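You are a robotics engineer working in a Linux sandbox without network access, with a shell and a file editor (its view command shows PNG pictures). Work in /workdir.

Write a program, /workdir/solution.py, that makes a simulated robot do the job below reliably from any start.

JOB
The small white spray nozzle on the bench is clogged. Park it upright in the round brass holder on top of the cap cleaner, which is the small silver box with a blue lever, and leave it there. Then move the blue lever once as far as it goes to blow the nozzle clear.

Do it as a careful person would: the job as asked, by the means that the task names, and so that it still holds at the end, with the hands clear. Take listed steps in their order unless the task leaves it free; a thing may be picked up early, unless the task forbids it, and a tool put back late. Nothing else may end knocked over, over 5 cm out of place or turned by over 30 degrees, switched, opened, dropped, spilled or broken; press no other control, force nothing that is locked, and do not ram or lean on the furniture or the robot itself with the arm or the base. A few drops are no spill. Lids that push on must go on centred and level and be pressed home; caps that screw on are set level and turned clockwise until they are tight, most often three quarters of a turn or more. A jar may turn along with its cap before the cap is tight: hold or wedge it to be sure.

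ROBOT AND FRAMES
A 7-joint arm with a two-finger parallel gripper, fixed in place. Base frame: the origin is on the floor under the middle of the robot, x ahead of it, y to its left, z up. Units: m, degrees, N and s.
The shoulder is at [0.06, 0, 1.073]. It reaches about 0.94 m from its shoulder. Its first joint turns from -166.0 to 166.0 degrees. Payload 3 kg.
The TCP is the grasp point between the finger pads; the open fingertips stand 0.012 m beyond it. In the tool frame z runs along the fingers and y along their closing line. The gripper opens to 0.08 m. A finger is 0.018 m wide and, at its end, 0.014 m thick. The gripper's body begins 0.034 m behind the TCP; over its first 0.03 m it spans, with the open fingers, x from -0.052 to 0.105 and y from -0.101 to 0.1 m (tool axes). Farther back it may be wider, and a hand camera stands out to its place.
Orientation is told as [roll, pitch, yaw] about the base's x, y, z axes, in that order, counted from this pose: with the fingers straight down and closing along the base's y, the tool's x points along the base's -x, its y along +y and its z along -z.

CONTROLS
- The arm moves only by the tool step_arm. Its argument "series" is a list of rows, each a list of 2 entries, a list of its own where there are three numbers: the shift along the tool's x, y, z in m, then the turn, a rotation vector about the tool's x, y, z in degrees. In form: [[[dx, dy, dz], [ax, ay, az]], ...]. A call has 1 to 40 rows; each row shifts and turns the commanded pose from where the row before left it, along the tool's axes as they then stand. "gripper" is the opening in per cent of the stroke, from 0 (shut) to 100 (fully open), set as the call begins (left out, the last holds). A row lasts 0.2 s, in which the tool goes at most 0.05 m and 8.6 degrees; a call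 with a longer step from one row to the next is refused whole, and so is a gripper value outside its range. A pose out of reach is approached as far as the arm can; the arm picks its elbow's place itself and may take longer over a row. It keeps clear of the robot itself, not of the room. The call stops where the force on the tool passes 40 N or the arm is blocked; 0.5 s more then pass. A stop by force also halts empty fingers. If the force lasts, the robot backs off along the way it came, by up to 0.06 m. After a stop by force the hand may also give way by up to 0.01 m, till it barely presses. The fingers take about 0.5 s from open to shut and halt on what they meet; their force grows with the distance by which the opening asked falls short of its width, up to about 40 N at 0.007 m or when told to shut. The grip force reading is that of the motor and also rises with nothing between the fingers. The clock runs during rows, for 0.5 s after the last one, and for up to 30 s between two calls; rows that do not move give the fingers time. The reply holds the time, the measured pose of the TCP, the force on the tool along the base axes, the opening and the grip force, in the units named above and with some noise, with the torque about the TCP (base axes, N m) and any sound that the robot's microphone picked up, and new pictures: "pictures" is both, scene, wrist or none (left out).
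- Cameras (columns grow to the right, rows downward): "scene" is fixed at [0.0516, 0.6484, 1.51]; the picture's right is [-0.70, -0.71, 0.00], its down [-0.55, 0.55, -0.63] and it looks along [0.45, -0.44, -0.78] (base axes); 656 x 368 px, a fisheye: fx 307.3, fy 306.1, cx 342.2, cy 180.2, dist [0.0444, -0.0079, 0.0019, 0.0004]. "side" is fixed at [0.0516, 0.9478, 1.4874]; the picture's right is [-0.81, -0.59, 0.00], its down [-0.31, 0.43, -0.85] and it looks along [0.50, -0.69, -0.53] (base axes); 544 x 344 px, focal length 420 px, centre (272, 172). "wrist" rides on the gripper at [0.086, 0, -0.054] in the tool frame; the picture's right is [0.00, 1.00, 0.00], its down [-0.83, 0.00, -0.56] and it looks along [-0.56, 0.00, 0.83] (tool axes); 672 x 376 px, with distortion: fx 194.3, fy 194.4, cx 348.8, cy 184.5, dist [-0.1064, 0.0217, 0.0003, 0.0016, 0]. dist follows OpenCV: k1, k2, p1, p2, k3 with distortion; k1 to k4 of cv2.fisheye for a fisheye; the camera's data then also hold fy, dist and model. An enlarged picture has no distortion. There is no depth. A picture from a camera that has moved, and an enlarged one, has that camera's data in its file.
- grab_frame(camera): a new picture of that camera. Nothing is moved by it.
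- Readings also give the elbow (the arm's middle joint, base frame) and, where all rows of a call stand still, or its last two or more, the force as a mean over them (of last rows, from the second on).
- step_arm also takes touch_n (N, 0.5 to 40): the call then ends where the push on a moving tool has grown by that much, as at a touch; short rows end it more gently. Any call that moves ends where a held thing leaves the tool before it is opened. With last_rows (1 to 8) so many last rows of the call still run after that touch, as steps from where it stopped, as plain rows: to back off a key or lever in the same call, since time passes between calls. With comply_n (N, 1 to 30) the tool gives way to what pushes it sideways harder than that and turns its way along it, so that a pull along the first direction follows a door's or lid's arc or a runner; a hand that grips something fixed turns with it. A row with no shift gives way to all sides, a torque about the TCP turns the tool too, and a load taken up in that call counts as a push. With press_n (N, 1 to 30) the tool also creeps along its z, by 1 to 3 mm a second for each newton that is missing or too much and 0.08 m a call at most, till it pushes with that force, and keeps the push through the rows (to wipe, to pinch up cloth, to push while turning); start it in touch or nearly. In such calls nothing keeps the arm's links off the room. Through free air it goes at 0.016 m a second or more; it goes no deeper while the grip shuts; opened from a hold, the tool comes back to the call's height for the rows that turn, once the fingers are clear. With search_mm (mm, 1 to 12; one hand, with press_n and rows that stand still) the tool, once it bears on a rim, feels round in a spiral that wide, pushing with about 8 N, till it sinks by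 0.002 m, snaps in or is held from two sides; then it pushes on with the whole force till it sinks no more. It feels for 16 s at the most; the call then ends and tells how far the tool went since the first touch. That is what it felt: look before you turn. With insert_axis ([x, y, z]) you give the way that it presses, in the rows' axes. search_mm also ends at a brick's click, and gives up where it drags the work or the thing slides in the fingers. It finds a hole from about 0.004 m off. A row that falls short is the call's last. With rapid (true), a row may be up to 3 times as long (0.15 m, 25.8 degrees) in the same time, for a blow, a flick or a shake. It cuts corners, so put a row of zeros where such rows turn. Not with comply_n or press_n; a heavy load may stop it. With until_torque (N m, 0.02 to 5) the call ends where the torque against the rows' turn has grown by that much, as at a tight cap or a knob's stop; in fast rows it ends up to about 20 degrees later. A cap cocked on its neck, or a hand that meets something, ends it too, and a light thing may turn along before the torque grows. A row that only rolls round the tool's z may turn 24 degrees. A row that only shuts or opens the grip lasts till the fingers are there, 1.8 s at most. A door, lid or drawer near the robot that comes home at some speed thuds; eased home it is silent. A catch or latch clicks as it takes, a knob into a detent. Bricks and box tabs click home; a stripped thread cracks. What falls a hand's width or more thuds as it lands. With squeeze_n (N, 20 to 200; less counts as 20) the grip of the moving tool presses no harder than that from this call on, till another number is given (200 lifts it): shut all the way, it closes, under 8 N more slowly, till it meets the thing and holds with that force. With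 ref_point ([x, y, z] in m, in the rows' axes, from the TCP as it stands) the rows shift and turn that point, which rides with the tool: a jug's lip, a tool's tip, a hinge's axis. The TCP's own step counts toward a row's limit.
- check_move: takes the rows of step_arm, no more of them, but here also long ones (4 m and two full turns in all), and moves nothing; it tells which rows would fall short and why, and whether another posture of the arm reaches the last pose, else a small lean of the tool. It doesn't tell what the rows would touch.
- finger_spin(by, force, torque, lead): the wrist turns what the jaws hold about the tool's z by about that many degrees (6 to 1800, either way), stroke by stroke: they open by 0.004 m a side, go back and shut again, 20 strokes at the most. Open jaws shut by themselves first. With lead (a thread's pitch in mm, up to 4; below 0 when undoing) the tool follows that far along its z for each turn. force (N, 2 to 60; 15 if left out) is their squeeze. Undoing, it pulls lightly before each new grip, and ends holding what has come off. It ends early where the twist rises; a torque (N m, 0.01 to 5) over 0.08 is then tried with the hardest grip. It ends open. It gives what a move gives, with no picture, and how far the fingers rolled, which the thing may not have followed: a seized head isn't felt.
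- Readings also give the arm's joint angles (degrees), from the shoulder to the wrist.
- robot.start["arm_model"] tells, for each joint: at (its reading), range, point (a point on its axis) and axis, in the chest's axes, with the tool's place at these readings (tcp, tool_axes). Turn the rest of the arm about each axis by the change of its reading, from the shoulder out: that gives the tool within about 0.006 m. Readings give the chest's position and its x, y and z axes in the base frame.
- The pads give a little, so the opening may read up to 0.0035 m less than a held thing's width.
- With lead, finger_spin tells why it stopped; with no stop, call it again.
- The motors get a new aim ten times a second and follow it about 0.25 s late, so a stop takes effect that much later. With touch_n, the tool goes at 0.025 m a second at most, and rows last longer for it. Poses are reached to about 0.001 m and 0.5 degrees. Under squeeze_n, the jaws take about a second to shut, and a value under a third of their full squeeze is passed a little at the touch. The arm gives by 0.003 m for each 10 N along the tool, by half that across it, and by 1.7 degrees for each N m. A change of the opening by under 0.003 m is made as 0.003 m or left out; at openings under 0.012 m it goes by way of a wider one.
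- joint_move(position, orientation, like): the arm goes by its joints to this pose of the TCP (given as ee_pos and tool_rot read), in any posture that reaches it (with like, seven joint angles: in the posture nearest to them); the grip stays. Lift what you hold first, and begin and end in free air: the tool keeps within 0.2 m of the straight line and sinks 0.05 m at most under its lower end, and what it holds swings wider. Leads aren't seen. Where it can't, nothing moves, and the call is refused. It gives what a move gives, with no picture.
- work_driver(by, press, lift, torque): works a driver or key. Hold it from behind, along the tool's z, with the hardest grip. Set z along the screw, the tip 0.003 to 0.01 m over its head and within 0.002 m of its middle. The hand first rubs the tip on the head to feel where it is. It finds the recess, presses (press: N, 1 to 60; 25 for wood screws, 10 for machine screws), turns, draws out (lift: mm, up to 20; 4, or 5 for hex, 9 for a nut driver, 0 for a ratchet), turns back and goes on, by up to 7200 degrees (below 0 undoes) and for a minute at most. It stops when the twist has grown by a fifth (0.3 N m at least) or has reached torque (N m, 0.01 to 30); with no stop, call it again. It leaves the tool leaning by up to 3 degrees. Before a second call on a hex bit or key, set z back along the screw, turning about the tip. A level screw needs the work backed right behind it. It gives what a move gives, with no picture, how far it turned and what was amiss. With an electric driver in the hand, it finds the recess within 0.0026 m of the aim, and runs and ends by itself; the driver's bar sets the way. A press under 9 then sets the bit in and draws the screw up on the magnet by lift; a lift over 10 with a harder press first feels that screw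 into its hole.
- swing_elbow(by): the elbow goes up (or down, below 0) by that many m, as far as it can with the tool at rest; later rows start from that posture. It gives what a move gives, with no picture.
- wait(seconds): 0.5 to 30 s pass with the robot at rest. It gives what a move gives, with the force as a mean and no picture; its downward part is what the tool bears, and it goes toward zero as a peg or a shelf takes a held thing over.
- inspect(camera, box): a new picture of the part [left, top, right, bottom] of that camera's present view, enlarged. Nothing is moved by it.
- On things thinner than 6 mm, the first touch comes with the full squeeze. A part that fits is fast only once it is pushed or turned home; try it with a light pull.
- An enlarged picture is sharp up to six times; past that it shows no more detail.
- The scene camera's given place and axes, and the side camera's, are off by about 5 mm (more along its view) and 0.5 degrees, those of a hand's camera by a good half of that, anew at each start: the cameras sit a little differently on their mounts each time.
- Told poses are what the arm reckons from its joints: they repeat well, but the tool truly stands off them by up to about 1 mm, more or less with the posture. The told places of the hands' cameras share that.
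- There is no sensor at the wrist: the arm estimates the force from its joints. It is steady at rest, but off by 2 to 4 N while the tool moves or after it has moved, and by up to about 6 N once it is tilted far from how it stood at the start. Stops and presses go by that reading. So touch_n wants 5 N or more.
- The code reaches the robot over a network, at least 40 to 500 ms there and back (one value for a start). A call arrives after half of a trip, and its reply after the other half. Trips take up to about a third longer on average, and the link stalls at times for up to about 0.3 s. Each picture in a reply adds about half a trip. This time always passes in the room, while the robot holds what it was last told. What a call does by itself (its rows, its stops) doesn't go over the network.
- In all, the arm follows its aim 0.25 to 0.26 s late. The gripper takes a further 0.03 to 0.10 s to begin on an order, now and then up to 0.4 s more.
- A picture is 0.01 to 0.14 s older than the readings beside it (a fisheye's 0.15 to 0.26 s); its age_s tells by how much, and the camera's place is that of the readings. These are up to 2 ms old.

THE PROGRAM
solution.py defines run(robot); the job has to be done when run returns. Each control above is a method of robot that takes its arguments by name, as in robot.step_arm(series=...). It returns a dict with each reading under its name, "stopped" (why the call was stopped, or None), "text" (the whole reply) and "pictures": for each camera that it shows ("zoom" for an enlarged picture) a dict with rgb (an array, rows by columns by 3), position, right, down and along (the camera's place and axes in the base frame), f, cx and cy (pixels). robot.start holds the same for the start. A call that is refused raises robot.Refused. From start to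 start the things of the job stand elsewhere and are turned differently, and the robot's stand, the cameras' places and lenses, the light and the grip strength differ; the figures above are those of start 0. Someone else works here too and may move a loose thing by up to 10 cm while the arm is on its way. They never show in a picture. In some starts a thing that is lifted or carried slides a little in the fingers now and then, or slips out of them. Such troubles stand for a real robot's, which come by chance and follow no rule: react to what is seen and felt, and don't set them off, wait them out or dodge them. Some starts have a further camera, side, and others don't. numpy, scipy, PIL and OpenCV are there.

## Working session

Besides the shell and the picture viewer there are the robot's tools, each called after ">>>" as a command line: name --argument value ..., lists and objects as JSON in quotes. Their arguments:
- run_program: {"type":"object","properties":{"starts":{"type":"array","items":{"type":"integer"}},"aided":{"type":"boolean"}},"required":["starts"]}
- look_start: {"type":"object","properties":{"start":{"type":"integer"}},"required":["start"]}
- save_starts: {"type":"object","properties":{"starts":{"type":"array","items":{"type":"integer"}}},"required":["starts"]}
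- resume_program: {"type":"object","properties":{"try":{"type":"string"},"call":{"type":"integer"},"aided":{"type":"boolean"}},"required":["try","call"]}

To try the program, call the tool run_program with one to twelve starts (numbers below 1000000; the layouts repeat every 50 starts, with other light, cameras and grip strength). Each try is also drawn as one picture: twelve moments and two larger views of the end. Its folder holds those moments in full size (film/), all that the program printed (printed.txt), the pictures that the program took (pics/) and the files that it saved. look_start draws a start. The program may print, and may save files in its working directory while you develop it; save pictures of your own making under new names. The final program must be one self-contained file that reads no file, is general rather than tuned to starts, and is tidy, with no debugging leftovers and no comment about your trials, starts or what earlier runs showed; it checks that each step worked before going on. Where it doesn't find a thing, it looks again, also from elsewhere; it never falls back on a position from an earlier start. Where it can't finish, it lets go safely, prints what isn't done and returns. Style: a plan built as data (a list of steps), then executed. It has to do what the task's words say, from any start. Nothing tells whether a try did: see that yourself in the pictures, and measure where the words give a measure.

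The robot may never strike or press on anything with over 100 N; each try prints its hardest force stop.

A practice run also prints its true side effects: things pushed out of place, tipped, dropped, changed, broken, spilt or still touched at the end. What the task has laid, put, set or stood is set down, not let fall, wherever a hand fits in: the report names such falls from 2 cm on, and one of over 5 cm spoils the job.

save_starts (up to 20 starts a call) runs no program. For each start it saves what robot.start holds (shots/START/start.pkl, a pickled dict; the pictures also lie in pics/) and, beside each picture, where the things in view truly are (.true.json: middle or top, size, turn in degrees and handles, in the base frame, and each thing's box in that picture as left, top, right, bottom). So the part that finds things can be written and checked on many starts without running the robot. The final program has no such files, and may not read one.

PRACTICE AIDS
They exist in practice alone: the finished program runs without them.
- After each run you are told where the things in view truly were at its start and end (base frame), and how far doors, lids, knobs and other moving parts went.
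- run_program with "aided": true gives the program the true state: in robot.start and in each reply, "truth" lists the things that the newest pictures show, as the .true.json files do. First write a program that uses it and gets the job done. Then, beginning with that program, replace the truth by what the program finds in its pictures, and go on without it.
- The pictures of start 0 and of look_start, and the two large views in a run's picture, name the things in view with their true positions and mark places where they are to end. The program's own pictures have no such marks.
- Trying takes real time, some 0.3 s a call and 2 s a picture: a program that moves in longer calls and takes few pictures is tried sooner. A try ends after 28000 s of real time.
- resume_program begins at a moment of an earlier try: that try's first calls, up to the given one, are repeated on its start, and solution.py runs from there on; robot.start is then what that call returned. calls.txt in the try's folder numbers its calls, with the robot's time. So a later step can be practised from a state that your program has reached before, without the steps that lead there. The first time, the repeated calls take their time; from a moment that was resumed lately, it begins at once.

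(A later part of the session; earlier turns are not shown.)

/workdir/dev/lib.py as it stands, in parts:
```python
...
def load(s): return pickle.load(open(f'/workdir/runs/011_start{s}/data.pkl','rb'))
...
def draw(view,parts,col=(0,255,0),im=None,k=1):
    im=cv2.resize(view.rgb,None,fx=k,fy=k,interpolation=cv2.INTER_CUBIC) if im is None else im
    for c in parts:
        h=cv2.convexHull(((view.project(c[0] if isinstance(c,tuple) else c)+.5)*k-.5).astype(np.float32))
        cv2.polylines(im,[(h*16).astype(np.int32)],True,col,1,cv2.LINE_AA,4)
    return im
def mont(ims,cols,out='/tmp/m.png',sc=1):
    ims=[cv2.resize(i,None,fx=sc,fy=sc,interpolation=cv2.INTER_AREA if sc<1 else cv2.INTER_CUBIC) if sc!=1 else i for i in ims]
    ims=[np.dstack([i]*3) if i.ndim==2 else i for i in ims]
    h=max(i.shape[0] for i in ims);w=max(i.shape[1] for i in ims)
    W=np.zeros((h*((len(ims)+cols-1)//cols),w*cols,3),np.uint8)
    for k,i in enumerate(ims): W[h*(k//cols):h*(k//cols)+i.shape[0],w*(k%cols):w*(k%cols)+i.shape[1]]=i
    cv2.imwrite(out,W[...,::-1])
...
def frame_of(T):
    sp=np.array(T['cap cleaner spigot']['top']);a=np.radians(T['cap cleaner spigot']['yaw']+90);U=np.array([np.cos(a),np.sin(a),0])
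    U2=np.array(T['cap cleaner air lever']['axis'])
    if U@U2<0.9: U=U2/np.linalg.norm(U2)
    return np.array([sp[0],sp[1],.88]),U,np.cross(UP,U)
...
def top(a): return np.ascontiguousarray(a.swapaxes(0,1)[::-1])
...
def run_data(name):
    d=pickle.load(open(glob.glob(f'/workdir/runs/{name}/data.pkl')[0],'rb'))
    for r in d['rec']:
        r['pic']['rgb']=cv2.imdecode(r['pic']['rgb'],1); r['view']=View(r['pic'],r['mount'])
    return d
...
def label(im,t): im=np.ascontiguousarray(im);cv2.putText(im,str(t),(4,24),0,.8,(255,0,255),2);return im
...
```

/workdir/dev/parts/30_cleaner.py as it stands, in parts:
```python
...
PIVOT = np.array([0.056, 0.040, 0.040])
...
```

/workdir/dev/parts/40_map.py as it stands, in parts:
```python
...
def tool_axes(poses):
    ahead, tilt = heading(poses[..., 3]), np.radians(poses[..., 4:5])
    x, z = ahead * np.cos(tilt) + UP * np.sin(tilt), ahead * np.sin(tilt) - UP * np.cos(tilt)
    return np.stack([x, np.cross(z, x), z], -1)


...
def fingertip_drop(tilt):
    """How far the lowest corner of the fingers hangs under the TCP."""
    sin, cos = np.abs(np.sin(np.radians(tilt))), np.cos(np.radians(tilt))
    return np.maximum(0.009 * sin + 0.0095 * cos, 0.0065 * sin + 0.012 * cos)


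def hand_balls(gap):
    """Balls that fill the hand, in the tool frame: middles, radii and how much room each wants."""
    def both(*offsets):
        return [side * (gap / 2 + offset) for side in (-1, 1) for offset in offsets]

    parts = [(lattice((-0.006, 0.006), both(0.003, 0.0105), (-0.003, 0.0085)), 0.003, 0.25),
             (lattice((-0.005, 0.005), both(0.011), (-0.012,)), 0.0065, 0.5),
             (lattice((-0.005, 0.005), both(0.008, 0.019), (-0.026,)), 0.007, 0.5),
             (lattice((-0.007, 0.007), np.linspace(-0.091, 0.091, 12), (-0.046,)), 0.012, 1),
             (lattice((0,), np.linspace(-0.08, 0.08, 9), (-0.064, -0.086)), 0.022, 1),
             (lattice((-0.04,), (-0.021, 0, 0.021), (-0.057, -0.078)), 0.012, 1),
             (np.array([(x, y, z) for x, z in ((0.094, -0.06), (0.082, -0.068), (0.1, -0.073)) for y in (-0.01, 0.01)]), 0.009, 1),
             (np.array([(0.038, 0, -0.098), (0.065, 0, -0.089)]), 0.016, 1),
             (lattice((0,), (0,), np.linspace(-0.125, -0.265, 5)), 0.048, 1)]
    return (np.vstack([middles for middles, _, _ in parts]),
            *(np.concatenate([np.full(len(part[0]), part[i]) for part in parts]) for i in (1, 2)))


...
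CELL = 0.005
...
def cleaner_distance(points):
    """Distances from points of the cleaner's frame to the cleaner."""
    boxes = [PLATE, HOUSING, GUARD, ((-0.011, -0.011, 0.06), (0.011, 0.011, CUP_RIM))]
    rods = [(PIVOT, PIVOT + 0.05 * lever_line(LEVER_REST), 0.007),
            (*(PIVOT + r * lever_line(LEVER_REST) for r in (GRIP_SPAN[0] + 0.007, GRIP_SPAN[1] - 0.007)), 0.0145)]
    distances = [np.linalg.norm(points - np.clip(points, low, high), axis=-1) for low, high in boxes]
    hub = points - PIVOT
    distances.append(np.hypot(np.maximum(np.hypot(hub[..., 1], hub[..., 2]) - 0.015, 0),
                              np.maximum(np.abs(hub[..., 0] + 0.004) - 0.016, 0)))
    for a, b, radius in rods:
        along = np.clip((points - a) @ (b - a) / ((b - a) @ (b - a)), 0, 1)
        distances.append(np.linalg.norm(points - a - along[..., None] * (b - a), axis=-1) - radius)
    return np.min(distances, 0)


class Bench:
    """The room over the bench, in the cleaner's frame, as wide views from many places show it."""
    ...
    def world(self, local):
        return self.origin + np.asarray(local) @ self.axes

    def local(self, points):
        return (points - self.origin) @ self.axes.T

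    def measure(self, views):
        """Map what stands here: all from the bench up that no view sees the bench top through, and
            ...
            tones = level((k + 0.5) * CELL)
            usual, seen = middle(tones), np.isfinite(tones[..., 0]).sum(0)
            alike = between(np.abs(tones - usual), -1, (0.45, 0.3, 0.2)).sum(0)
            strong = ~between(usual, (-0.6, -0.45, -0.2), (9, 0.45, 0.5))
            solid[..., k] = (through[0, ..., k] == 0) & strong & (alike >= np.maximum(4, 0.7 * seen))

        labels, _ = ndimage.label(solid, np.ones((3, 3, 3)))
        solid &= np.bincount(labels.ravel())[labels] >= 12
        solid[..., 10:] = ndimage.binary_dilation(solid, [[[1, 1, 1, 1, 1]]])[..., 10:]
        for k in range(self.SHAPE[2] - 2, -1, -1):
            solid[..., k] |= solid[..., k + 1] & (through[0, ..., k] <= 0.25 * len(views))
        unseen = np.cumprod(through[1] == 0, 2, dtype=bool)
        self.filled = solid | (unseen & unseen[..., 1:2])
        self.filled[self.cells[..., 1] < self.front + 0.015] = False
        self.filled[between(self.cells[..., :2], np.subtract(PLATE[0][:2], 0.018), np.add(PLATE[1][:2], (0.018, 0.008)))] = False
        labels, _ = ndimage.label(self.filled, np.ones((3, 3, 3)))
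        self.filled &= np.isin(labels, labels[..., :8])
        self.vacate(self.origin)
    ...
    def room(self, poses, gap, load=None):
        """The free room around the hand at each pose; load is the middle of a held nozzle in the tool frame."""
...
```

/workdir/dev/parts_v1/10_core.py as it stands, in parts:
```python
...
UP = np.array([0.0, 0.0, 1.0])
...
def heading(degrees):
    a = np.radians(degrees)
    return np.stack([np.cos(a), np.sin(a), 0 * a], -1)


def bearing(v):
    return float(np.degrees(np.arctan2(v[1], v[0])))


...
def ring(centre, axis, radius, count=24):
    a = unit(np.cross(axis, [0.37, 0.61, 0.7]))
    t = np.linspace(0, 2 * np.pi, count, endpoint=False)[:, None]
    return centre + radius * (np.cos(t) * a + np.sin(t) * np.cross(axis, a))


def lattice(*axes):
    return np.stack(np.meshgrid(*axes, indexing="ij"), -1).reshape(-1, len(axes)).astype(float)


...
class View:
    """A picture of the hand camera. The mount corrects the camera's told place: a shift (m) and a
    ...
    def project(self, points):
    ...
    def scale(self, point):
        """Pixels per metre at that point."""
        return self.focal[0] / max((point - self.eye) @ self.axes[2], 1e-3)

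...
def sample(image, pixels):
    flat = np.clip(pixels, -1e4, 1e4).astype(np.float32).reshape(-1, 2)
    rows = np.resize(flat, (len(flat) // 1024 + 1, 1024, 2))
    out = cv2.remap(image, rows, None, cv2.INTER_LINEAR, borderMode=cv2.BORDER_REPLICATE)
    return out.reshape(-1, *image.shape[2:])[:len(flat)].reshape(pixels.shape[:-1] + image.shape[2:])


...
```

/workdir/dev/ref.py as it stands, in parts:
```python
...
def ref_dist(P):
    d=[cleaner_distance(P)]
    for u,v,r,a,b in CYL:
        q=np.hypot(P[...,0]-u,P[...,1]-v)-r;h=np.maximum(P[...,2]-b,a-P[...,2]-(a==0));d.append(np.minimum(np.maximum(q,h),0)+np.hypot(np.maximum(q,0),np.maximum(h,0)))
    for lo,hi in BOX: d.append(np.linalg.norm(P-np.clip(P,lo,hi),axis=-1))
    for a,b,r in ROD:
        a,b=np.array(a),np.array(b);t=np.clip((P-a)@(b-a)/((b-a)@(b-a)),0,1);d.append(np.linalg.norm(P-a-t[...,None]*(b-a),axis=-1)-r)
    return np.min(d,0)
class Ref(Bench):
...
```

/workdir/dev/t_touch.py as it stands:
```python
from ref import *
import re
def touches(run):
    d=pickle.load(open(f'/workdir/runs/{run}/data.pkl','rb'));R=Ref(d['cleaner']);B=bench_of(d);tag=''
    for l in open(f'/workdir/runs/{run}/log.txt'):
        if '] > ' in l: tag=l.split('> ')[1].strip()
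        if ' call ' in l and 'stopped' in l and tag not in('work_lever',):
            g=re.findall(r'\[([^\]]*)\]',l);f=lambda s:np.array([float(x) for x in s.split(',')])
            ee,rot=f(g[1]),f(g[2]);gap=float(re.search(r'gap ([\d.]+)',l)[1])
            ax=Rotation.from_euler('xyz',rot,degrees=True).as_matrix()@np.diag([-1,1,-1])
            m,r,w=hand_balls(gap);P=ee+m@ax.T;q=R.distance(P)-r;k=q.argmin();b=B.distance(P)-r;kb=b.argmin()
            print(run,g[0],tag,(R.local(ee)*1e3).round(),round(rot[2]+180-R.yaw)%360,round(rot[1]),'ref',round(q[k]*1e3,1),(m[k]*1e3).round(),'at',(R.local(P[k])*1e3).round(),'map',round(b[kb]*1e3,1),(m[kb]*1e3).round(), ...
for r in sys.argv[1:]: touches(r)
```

>>> run_program --starts '[0]' --aided true

```text
start 0: the program ran to its end; ended at 31 s after 24 calls; force stops 0; side effects: none; picture: runs/016_start0/film.png
truly, at the start (base frame, m): clogged nozzle middle [0.543, 0.424, 0.887], turned -87.0 degrees; cap cleaner spigot top [0.368, 0.608, 0.944], turned -135.0 degrees; cap cleaner air lever middle [0.412, 0.573, 0.977], turned to -0.0 degrees (shut 0.0, open 35.0); clogged caps dish middle [0.526, 0.252, 0.888], turned -45.0 degrees
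truly, at the end (base frame, m): clogged nozzle middle [0.543, 0.424, 0.887], turned -87.0 degrees; cap cleaner spigot top [0.368, 0.608, 0.944], turned -135.0 degrees; cap cleaner air lever middle [0.412, 0.573, 0.977], turned to -0.0 degrees (shut 0.0, open 35.0); ink bottle cap middle [0.099, 0.651, 1.021], turned -45.0 degrees; ink bottle middle [0.099, 0.651, 0.947], turned -45.0 degrees; ink bottle cap middle [0.042, 0.707, 1.021], turned -45.0 degrees; ink mixer cup middle [0.226, 0.806, 0.975], slid to -0.0 (shut 0.0, open 0.005); ink bottle middle [0.042, 0.707, 0.947], turned -45.0 degrees; ink mixer switch middle [0.142, 0.765, 0.906], turned to -0.0 degrees (shut 0.0, open 50.0)
truly, parts that move: cap cleaner air lever turns from 0 (shut) to 35 (open) degrees: -0 at the start, -0 to -0 on the way, -0 at the end; ink mixer cup slides from 0 (shut) to 5 (open) mm: -0 at the start, -0 to -0 on the way, -0 at the end; ink mixer switch turns from 0 (shut) to 50 (open) degrees: -0 at the start, -0 to -0 on the way, -0 at the end
[0.0516 0.9478 1.4874]
```

```bash
cd /workdir/dev; cat > t_h.py <<'E'
from lib import *
D=pickle.load(open('../runs/016_start0/data.pkl','rb'));ims=[]
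for name,pose,ax,p in D:
    if name!='side': continue
    im=np.ascontiguousarray(p['rgb']).astype(np.uint8);A=np.array([p['right'],p['down'],p['along']]);m,r,w=hand_balls(.08)
    L=(pose[:3]+m@ax.T-p['position'])@A.T;uv=L[:,:2]/L[:,2:]*p['f']+[p['cx'],p['cy']]
    mask=np.zeros(im.shape[:2],np.uint8)
    for (u,v),rr,z in zip(uv,r,L[:,2]): cv2.circle(mask,(int(u),int(v)),int(rr*p['f']/z),1,-1)
    c,_=cv2.findContours(mask,cv2.RETR_LIST,cv2.CHAIN_APPROX_NONE);cv2.drawContours(im,c,-1,(0,255,0),1)
    for (u,v),rr,z,mm in zip(uv,r,L[:,2],m):
        if mm[0]>.03 or mm[0]<-.03: cv2.circle(im,(int(u),int(v)),int(rr*p['f']/z),(255,0,255),1)
    ims.append(im);print(im.shape,p['f'])
mont(ims,3)
E
python3 t_h.py
```

```text
(344, 544, 3) 700.7
(344, 544, 3) 700.7
(344, 544, 3) 700.7
(344, 544, 3) 700.7
(344, 544, 3) 700.7
(344, 544, 3) 700.7
```

View /tmp/m.png

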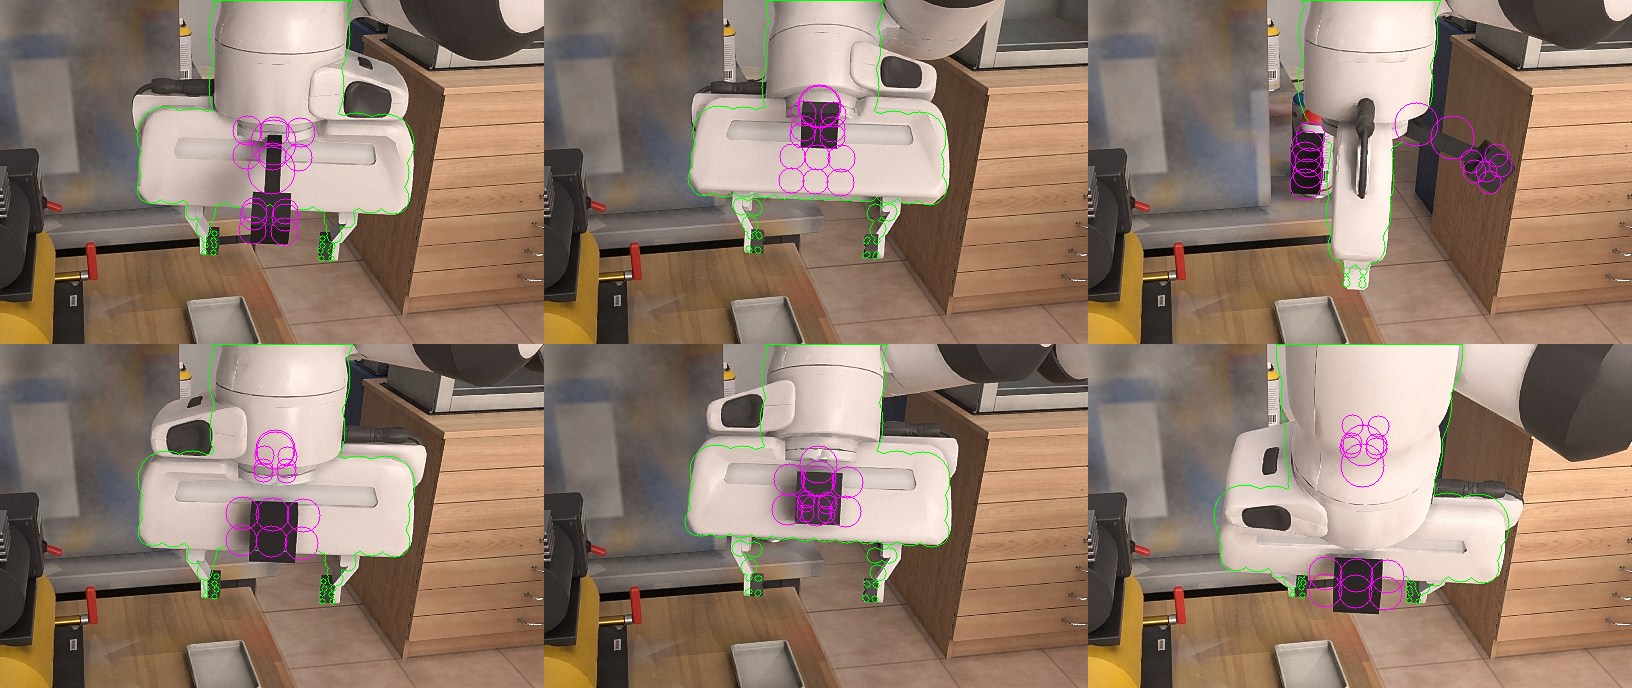

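```bash
cd /workdir/dev; python3 - <<'E'
p='parts/40_map.py';s=open(p).read()
s=s.replace("(lattice((-0.04,), (-0.021, 0, 0.021), (-0.057, -0.078)), 0.012, 1),","(lattice((-0.041,), (-0.007, 0.007), (-0.055, -0.077)), 0.012, 1),")
s=s.replace("(np.array([(0.038, 0, -0.098), (0.065, 0, -0.089)]), 0.016, 1),","(np.array([(0.038, 0, -0.095), (0.063, 0, -0.085), (0, 0.092, -0.1)]), 0.014, 1),\n             (np.array([(0, -0.066, -0.13)]), 0.024, 1),")
open(p,'w').write(s)
E
cat > t_h2.py <<'E'
from ref import *
d=run_data('013_start1');B=Bench(d['cleaner']);ims=[]
for i,r in enumerate(d['rec']):
    v=r['view']
    if r['tag'] in('examine','check_place','survey') and v.dist is None:
        print(i,r['tag'],(B.local(v.eye)*1e3).round(),round(v.scale(B.world(PIVOT))))
for i in map(int,sys.argv[1:]):
    v=d['rec'][i]['view']
    ims.append(label(draw(v,[B.world(ring(PIVOT+(u,0,0),np.array([1.,0,0]),.015)) for u in(-.02,.012)]),i))
if ims: mont(ims,2)
E
python3 t_h2.py | head -24
```

```text
7 survey [ 114. -258.  375.] 1218
9 survey [-105. -260.  375.] 1208
13 survey [-92.  32. 402.] 1290
15 survey [ 88.  34. 403.] 1280
18 survey [  2.   6. 332.] 1275
20 examine [ 83.  43. 282.] 4640
21 examine [ 191. -134.  187.] 4328
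22 examine [ 83.  43. 279.] 4750
23 examine [ 190. -135.  183.] 4331
24 examine [ 66. -32. 267.] 4783
25 examine [142. 147. 180.] 5885
26 examine [143. 148. 181.] 5792
27 examine [125. -25. 267.] 4613
28 check_place [ 30.  27. 116.] 13227
29 examine [ 65. -32. 267.] 4786
30 examine [144. 147. 181.] 5861
31 check_place [ 30.  28. 117.] 13142
32 examine [ 65. -32. 266.] 4791
33 examine [143. 147. 181.] 5825
34 examine [ 66. -33. 267.] 4732
35 examine [142. 148. 181.] 5865
36 check_place [ 6. 27. 99.] 14056
37 examine [ 64. -32. 267.] 4750
38 examine [143. 148. 181.] 5856
```

```bash
cd /workdir/dev; python3 t_h2.py 20 21 25 28 >/dev/null
```

```text
(no output)
```

View /tmp/m.png

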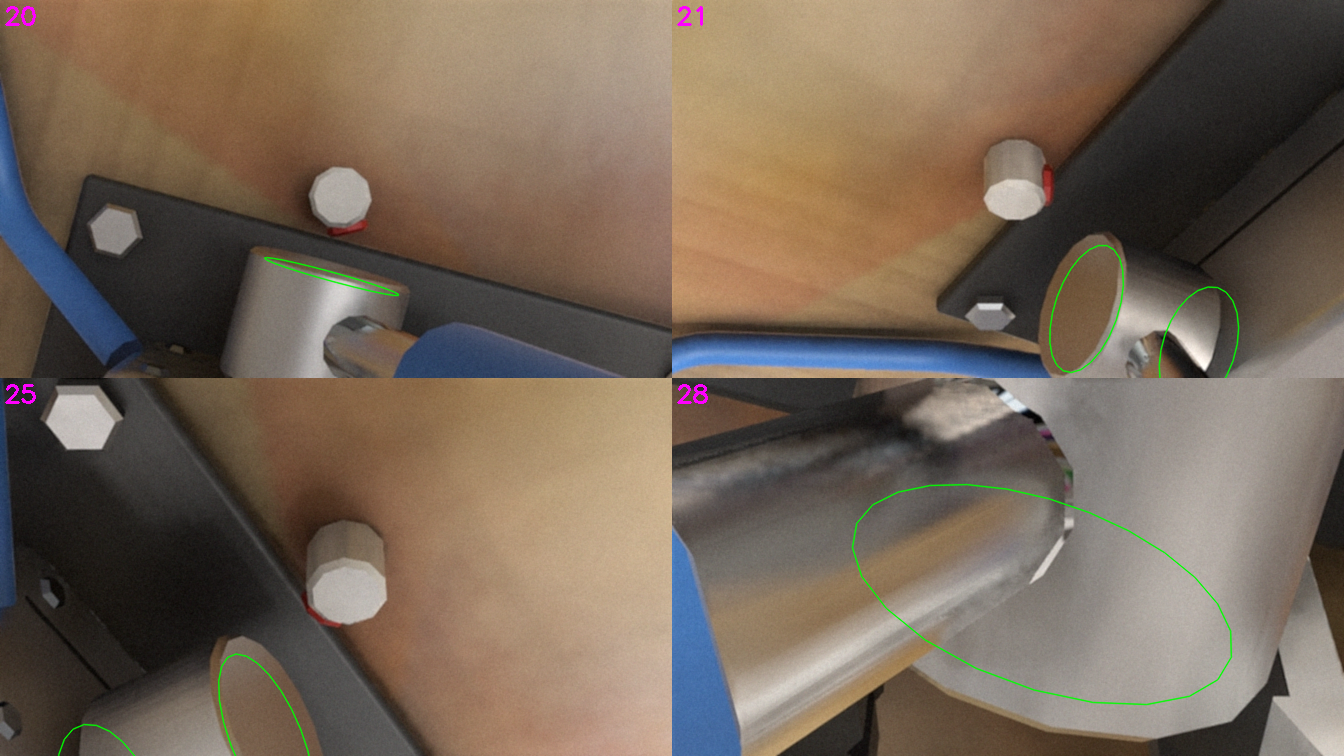

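```bash
cd /workdir/dev; python3 - <<'E'
p='parts/40_map.py';s=open(p).read()
s=s.replace("hub[..., 2]) - 0.015, 0),","hub[..., 2]) - 0.018, 0),").replace("np.abs(hub[..., 0] + 0.004) - 0.016, 0)","np.abs(hub[..., 0] + 0.003) - 0.017, 0)")
s=s.replace("""    parts = [(lattice((-0.006, 0.006), both(0.003, 0.0105), (-0.003, 0.0085)), 0.003, 0.25),
""","""    parts = [(lattice((-0.006, 0.006), both(0.003, 0.0105), (0.0085,)), 0.003, 0.25),
             (lattice((-0.005, 0.005), both(0.0095), (0,)), 0.005, 0.25),
""")
open(p,'w').write(s)
E
python3 t_touch.py 013_start{1,18,29} | grep -v lower_and | cut -c5-200
cat > t_ref.py <<'E'
from ref import *
def truth_of(s):
    T={}
    for f in glob.glob(f'/workdir/shots/{s}/**/*.true.json',recursive=True):
        j=json.load(open(f)); j=j if isinstance(j,list) else j['things']
        T.update({t['name']:t for t in j})
    return T
if __name__=='__main__':
  for s in range(40):
    T=truth_of(s)
    if 'clogged nozzle' not in T or 'cap cleaner spigot' not in T or 'cap cleaner air lever' not in T: print(s,'?');continue
    o,U,V=frame_of(T);pose=np.r_[o,bearing(U)];B=Ref(pose);nz=np.array(T['clogged nozzle']['centre']);out=[]
    for tl,ah,tips in(((-25,-18,-10,0,10,18,25,30,35,40,45),(-.003,0,.003),(.0059,)),((-30,-25,-18,-10,0,10,18,25,30,35,40,45,50),(-.006,-.003,0,.003,.006),(.002,.0059,.009))):
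        g=lattice(range(0,360,5),tl,ah,tips);P=np.c_[np.tile(nz*[1,1,0],(len(g),1))+(.88+g[:,3]+fingertip_drop(g[:,1]))[:,None]*UP+g[:,2:3]*heading(g[:,0]+pose[3]),g[:,0]+pose[3],g[:,1]]
        r=np.concatenate([B.room(p,.026) for p in np.array_split(P,len(P)//500)]);k=r.argmax();out.append((round(r[k]*1e3),(g[k]*[1,1,1e3,1e3]).round().astype(int).tolist(),round((r>.003).mean()*100,1)))
        if r[k]>.02: break
    S=B.local(np.array([.06,0,.88]))
    print(s,(B.local(nz)[:2]*1e3).round(),'sh',(S[:2]*1e3).round(),*out)
E
python3 t_ref.py
```

```text
start1   72.1 take [88. 43. 32.] 341 -25 ref 0.3 [-6. 23.  8.] at [72. 24. 27.] map 0.9 [-6. 23.  8.] F 0.8, -1.6, 0.4
start1   95.4 take [87. 43. 52.] 197 21 ref 1.3 [ 6. 16.  8.] at [74. 56. 46.] map 1.5 [ 6. 16.  8.] F 3.3, -2.1, 0.3
start1  126.2 examine [86. 43. 32.] 195 24 ref 0.9 [ 6. 16.  8.] at [73. 56. 27.] map 1.5 [ 6. 16.  8.] F 2.2, -3.1, -2.6
start1  152.7 examine [86. 42. 31.] 195 25 ref 0.8 [ 6. 16.  8.] at [73. 55. 26.] map 1.4 [   0.    0. -265.] F 1.6, -1.7, -1.3
start1  178.8 take [86. 48. 58.] 201 22 ref 2.2 [ 6. 16.  8.] at [72. 59. 52.] map 2.7 [ 6. 16.  8.] F 1.0, -0.6, 0.9
start1  255.9 take [82. 43. 30.] 191 10 ref 2.7 [  5.  24. -12.] at [75. 66. 43.] map 2.8 [  5.  24. -12.] F 1.0, -2.0, 0.1
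start1  276.6 take [82. 53. 62.] 4 -24 ref 1.4 [-6. 16.  8.] at [74. 36. 56.] map 1.4 [-6. 16.  8.] F 0.6, -2.3, 0.6
start18   79.2 check_place [-215.  -84.   24.] 51 10 ref -2.7 [   0.    0. -125.] at [-228. -102.  147.] map 1.3 [   0.    0. -125.] F -0.4, -1.2, 1.9
start18  108.3 check_place [-215.  -84.   23.] 56 0 ref 2.6 [-41.   7. -77.] at [-231. -122.  100.] map 3.0 [  7. -91. -46.] F -2.3, 0.4, 1.7
start18  140.9 check_place [-214.  -86.   22.] 300 10 ref -6.7 [  7.  91. -46.] at [-293. -131.   69.] map -2.4 [-41.   7. -55.] F -0.7, 1.8, 0.3
start18  172.8 check_place [-217.  -88.   27.] 240 10 ref -10.0 [ 82. -10. -68.] at [-243. -152.  108.] map -2.4 [100.  10. -73.] F -1.3, 0.6, 1.4
start18  204.4 check_place [-217.  -86.   27.] 61 -10 ref 6.5 [-41.   7. -55.] at [-226. -117.   88.] map -1.7 [ 82. -10. -68.] F 0.8, 1.6, 0.1
start18  236.6 check_place [-216.  -83.   23.] 51 9 ref -2.3 [   0.    0. -125.] at [-226. -101.  146.] map 1.7 [   0.    0. -125.] F -0.4, 0.5, 1.2
start18  271.1 check_place [-214.  -86.   22.] 301 9 ref -8.3 [  7.  91. -46.] at [-293. -132.   69.] map -1.3 [  7.  91. -46.] F -0.8, 0.4, -0.1
start18  302.2 check_place [-217.  -87.   23.] 240 0 ref -6.8 [100.  10. -73.] at [-274. -169.   96.] map -3.4 [100.  10. -73.] F -1.0, 0.1, 0.2
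start18  335.3 check_place [-211.  -84.   27.] 176 45 ref -6.9 [  7. -74. -46.] at [-190. -161.   64.] map -7.9 [  7. -74. -46.] F -0.8, -0.5, -2.2
start18  454.1 check_place [-212.  -80.   26.] 51 10 ref 1.6 [   0.    0. -125.] at [-227.  -97.  149.] map 2.9 [ -7. -91. -46.] F 0.5, -0.1, 2.0
start29   71.9 take [-287.  -78.   38.] 106 1 ref 0.5 [ 6. 24.  8.] at [-266.  -66.   30.] map 3.6 [ 6. 24.  8.] F -0.7, -1.6, 1.4
start29   94.0 take [-288.  -79.   37.] 105 0 ref 1.5 [ 6. 24.  8.] at [-267.  -67.   29.] map 4.8 [ 6. 24.  8.] F -0.7, -1.3, 2.6
start29  126.1 check_place [-290.  -79.   22.] 236 9 ref -7.5 [ 82. -10. -68.] at [-320. -143.  102.] map -2.0 [  7. -91. -46.] F -0.8, 0.4, 0.3
start29  158.2 take [-291.  -81.   37.] 291 0 ref -6.8 [100. -10. -73.] at [-245. -170.  111.] map -2.5 [ 82.  10. -68.] F -1.9, -0.8, 2.4
start29  192.8 take [-288.  -78.   38.] 105 0 ref 1.3 [ 6. 24.  8.] at [-267.  -66.   29.] map 4.6 [ 6. 24.  8.] F -0.7, -1.2, 2.2
0 [254.  -6.] sh [ 212. -648.] (64, [270, -18, 3, 6], np.float64(44.1))
1 [85. 42.] sh [ 212. -547.] (7, [170, 40, -3, 6], np.float64(1.8)) (10, [10, -30, 6, 9], np.float64(2.2))
2 [ -77. -142.] sh [ 162. -598.] (58, [125, 35, -3, 6], np.float64(83.2))
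3 [ 120. -124.] sh [ 163. -547.] (77, [305, -10, 3, 6], np.float64(84.5))
4 [-152.  -32.] sh [ 212. -547.] (31, [185, 25, -3, 6], np.float64(15.8))
5 [-88.  34.] sh [-270. -590.] (20, [335, 25, -3, 6], np.float64(5.6))
6 [ 102. -141.] sh [ 163. -547.] (81, [320, -10, 3, 6], np.float64(88.7))
7 [-346. -156.] sh [ 162. -598.] (0, [35, 45, -3, 6], np.float64(0.0)) (6, [195, -30, 6, 2], np.float64(0.3))
8 [147. -71.] sh [ 162. -598.] (73, [325, -18, 3, 6], np.float64(61.5))
9 [-320. -214.] sh [ 170. -630.] (13, [10, 45, -3, 6], np.float64(7.2)) (23, [70, 50, -6, 9], np.float64(10.8))
10 [-134. -153.] sh [ 162. -598.] (39, [5, -25, 3, 6], np.float64(35.9))
11 [143. -92.] sh [ 163. -648.] (77, [295, -18, 3, 6], np.float64(73.2))
12 [ -42. -167.] sh [ 163. -648.] (80, [115, 25, -3, 6], np.float64(95.0))
13 [ -69. -159.] sh [ 212. -648.] (69, [125, 30, -3, 6], np.float64(90.0))
14 [-374. -195.] sh [  70. -530.] (33, [85, 45, -3, 6], np.float64(20.4))
15 [ 128. -115.] sh [ 163. -547.] (77, [275, -18, 3, 6], np.float64(81.7))
16 [-259. -216.] sh [ 112. -548.] (19, [120, 45, -3, 6], np.float64(8.0)) (28, [60, 50, -6, 9], np.float64(10.4))
17 [ 109. -191.] sh [  77. -598.] (104, [260, 0, 3, 6], np.float64(97.2))
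18 [-216.  -82.] sh [ 163. -648.] (7, [50, 0, -3, 6], np.float64(0.7)) (9, [60, -10, 3, 9], np.float64(0.5))
19 [ 199. -106.] sh [ 112. -598.] (103, [315, 0, 3, 6], np.float64(95.8))
20 [  -6. -103.] sh [ 120. -630.] (53, [110, 35, -3, 6], np.float64(34.4))
21 [-13. -82.] sh [  70. -530.] (45, [95, 40, -3, 6], np.float64(21.5))
22 [ 256. -122.] sh [ 112. -647.] (104, [30, 0, -3, 6], np.float64(98.3))
23 [ 28. -95.] sh [ 163. -648.] (42, [270, -25, 3, 6], np.float64(28.7))
24 [ 310. -209.] sh [ 162. -598.] (104, [0, 0, -3, 6], np.float64(100.0))
25 [ -25. -205.] sh [ 213. -598.] (102, [295, -10, 0, 6], np.float64(97.9))
26 [-174. -134.] sh [ 120. -580.] (8, [265, 45, -3, 6], np.float64(2.7)) (16, [185, 50, -6, 9], np.float64(5.4))
27 [204. -67.] sh [ 162. -598.] (87, [305, -10, 3, 6], np.float64(92.7))
28 [ -9. 118.] sh [ 310. -590.] (27, [280, 45, -3, 6], np.float64(9.5))
29 [-292.  -73.] sh [ 162. -598.] (0, [95, 0, -3, 6], np.float64(0.0)) (2, [100, 0, -6, 2], np.float64(0.0))
30 [  69. -124.] sh [ 112. -647.] (66, [290, -18, 3, 6], np.float64(53.1))
31 [  -8. -204.] sh [ 163. -648.] (104, [290, 0, 0, 6], np.float64(98.1))
32 [105. -69.] sh [ 162. -598.] (50, [310, -25, 3, 6], np.float64(28.7))
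33 [-158. -209.] sh [ 163. -648.] (31, [320, -25, 3, 6], np.float64(30.5))
34 [-118. -213.] sh [ 163. -648.] (59, [335, -18, 3, 6], np.float64(54.0))
35 [-137. -207.] sh [ 120. -530.] (48, [330, -25, 3, 6], np.float64(41.7))
36 [-124.  -90.] sh [ 213. -598.] (45, [355, 0, 3, 6], np.float64(39.1))
37 [-93. -30.] sh [ 212. -547.] (30, [355, 18, 0, 6], np.float64(15.2))
38 [163. -54.] sh [ 162. -598.] (73, [310, -18, 3, 6], np.float64(68.9))
39 [ -49. -225.] sh [  77. -598.] (104, [305, 0, 0, 6], np.float64(98.2))
```

```bash
cd /workdir/dev; cat > t_s.py <<'E'
from ref import *
def survey_views(d):
    mo=d['rec'][-1]['mount'];return [View(r['pic'],mo) for r in d['rec'][:19] if r['tag']=='survey' and r['view'].dist is not None]
def slices(B,zs=(.02,.05,.07,.09,.11,.13,.15),box=(-.40,-.12,-.24,.13),k=5):
    ims=[]
    for z in zs:
        i0,i1=[int(round((u-B.LOW[0])/CELL)) for u in box[:2]];j0,j1=[int(round((v-B.LOW[1])/CELL)) for v in box[2:]];kk=int(z/CELL)
        f=np.kron(B.filled[i0:i1,j0:j1,kk],np.ones((k,k)))>0
        g=lattice(box[0]+(np.arange((i1-i0)*k)-(k-1)/2)*CELL/k,box[2]+(np.arange((j1-j0)*k)-(k-1)/2)*CELL/k,[(kk+.5)*CELL])
        r=(ref_dist(g)<=1e-6).reshape(f.shape)
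        im=np.dstack([f*255,(f&r)*255,r*255]).astype(np.uint8);ims.append(label(top(im),int(z*1e3)))
    return ims
if __name__=='__main__':
    ims=[]
    for n in sys.argv[1:]:
        d=run_data(n);B=Bench(d['cleaner']);B.measure(survey_views(d));ims+=slices(B,k=4)
    mont(ims,7)
E
python3 t_s.py 013_start18 013_start29 013_start7 013_start28
```

```text
(no output)
```

View /tmp/m.png

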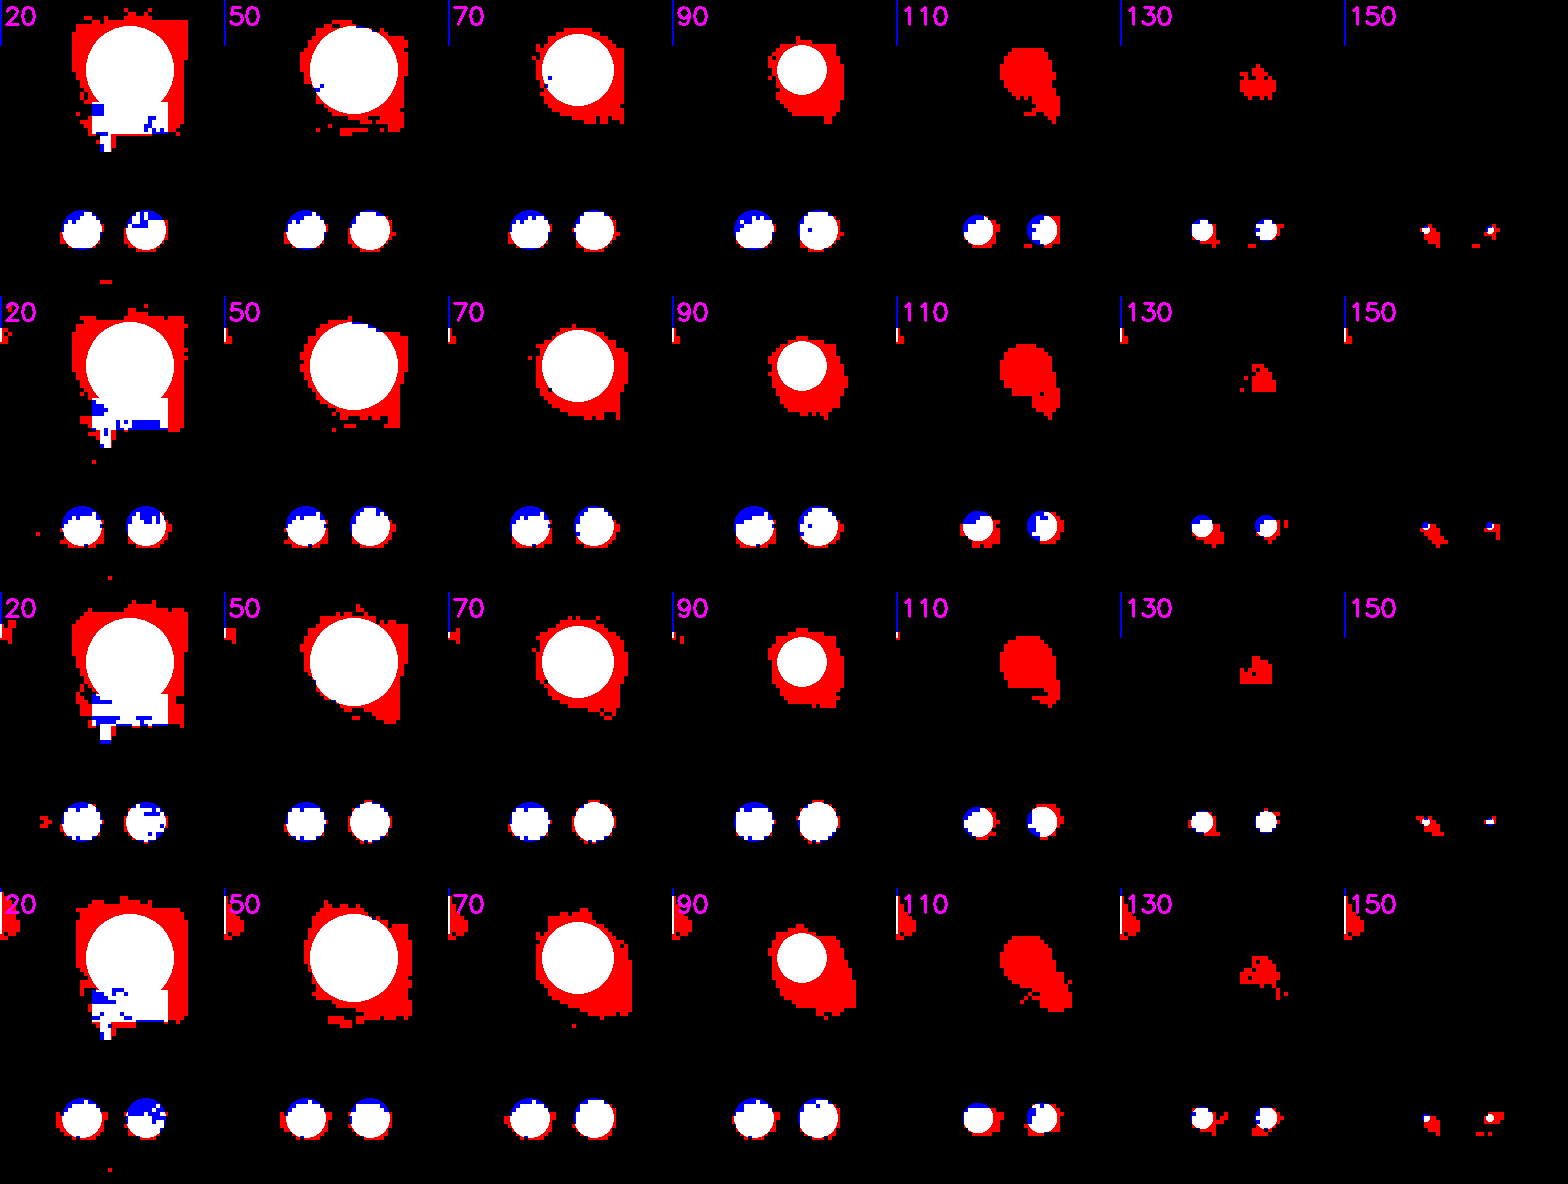

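```bash
cd /workdir/dev; cat > t_s2.py <<'E'
from t_s import *
import inspect
d=run_data(sys.argv[1]);B=Bench(d['cleaner']);V=survey_views(d)
cap={}
_w=cv2.warpAffine
def spy(m,*a,**k):
    if len(cap)<len(V): cap[len(cap)]=m
    return _w(m,*a,**k)
cv2.warpAffine=spy;B.measure(V);ims=[]
for i,v in enumerate(V):
    im=sample(v.rgb,v.project(B.world(B.cells)));m=cap[i];k=3
    im=np.kron(im,np.ones((k,k,1))).astype(np.uint8)
    for c,col in((1,(255,0,255)),(0,(0,255,0))):
        cs,_=cv2.findContours(np.kron(m[...,c],np.ones((k,k))).astype(np.uint8),cv2.RETR_LIST,cv2.CHAIN_APPROX_NONE);cv2.drawContours(im,cs,-1,col,1)
    ims.append(label(top(im[0:170*k,10*k:140*k]),(B.local(v.eye)*100).round().astype(int)))
mont(ims,3)
E
python3 t_s2.py 013_start29
```

```text
(no output)
```

View /tmp/m.png

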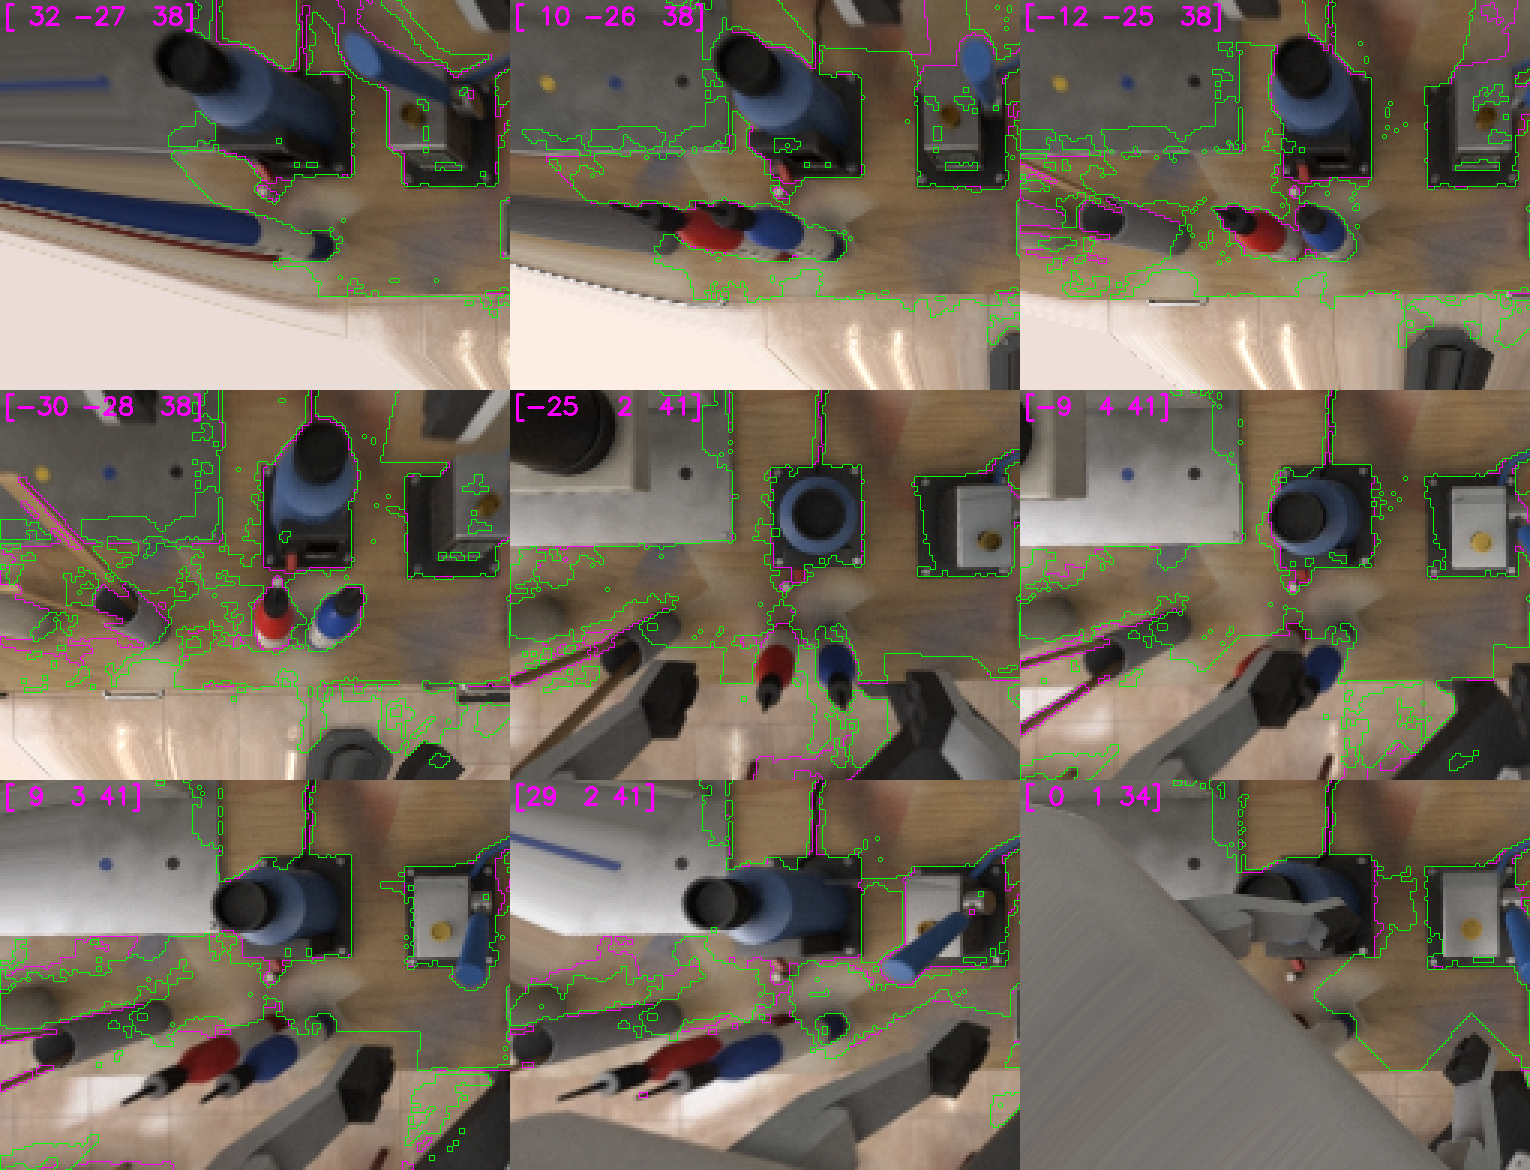

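```bash
cd /workdir/dev; cat > t_dof.py <<'E'
from t_ref import *
def room(B,nz,X,gap0):
    out=[]
    for x in X:
        az,tilt,ah,tips,y,roll=x;ax=tool_axes(np.array([0,0,0,az,tilt]))@Rotation.from_rotvec([roll,0,0],degrees=True).as_matrix()
        gap=gap0+2*abs(y);m,r,w=hand_balls(gap)
        p=nz*[1,1,0]+(tips+fingertip_drop(tilt)+abs(np.sin(np.radians(roll)))*(gap/2+.014))*UP+ah*heading(az)+y*heading(az+90)
        P=p+m@ax.T;out.append(np.minimum((ref_dist(P)-r)/w,np.where(w==1,2*(P[:,2]-r),1)).min())
    return np.array(out)
rng=np.random.default_rng(0)
for nz in([85,42],[-346,-156],[-216,-82],[-174,-134],[-292,-73],[-260,-160],[-260,-100]):
    nz=np.r_[nz,0]/1e3;res=[]
    for gap0,ym,rm in((.026,0,0),(.02,0,0),(.02,.028,0),(.02,0,12)):
        lo=np.array([0,-30,-.005,.002,-ym,-rm]);hi=np.array([360,50,.005,.009,ym,rm])
        X=rng.uniform(lo,hi,(1500,6));r=room(None,nz,X,gap0)
        for s in(.06,.03,.015):
            top_=X[np.argsort(-r)[:20]];Y=np.clip(np.repeat(top_,25,0)+s*(hi-lo)*rng.normal(size=(500,6))*[.4,1,3,3,2,3],lo-[99,0,0,0,0,0],hi+[99,0,0,0,0,0]);X=np.vstack([X,Y]);r=np.r_[r,room(None,nz,Y,gap0)]
        k=r.argmax();res.append(f"{r[k]*1e3:.0f} {(X[k]*[1,1,1e3,1e3,1e3,1]).round().astype(int).tolist()}")
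    print((nz[:2]*1e3).round(),' | '.join(res))
E
time python3 t_dof.py
```

```text
[85. 42.] 9 [364, -30, 5, 8, 0, 0] | 10 [15, -30, 5, 9, 0, 0] | 16 [2, -25, -1, 9, 18, 0] | 12 [336, -26, 5, 4, 0, -6]
[-346. -156.] 5 [191, -30, 5, 7, 0, 0] | 5 [191, -30, 5, 7, 0, 0] | 19 [213, -28, 5, 3, -28, 0] | 11 [224, -30, 5, 4, 0, 12]
[-216.  -82.] 10 [58, -3, 5, 9, 0, 0] | 10 [59, -5, 3, 9, 0, 0] | 17 [291, 1, 4, 8, 28, 0] | 15 [63, -15, 4, 7, 0, 11]
[-174. -134.] 15 [189, 50, -5, 7, 0, 0] | 16 [189, 50, -5, 9, 0, 0] | 30 [169, 48, -5, 8, -28, 0] | 27 [153, 50, -5, 9, 0, 12]
[-292.  -73.] 4 [349, 50, -5, 3, 0, 0] | 4 [97, 0, -5, 6, 0, 0] | 18 [242, -1, -1, 8, -28, 0] | 9 [237, 9, -1, 7, 0, 12]
[-260. -160.] -22 [146, -2, -3, 9, 0, 0] | -22 [33, -1, -3, 9, 0, 0] | -13 [348, 4, 3, 9, 28, 0] | -15 [204, 5, 1, 8, 0, 12]
[-260. -100.] 8 [117, -14, 5, 9, 0, 0] | 8 [117, -16, 5, 9, 0, 0] | 9 [113, -14, 3, 9, 9, 0] | 14 [116, -27, 5, 7, 0, -10]
real	1m8.328s
user	1m8.002s
sys	0m0.062s
```

```bash
cd /workdir/dev; python3 - <<'E'
p='parts/40_map.py';s=open(p).read()
s=s.replace("""        solid[..., 10:] = ndimage.binary_dilation(solid, [[[1, 1, 1, 1, 1]]])[..., 10:]
""","""        grown = ndimage.binary_dilation(solid, np.ones((3, 3, 1))) & (through[0] <= 0.25 * len(views))
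        solid[..., 10:] = ndimage.binary_dilation(solid | grown, np.ones((1, 1, 5)))[..., 10:]
""")
open(p,'w').write(s)
E
python3 t_s.py 013_start18 013_start29 013_start7 013_start28
```

```text
(no output)
```

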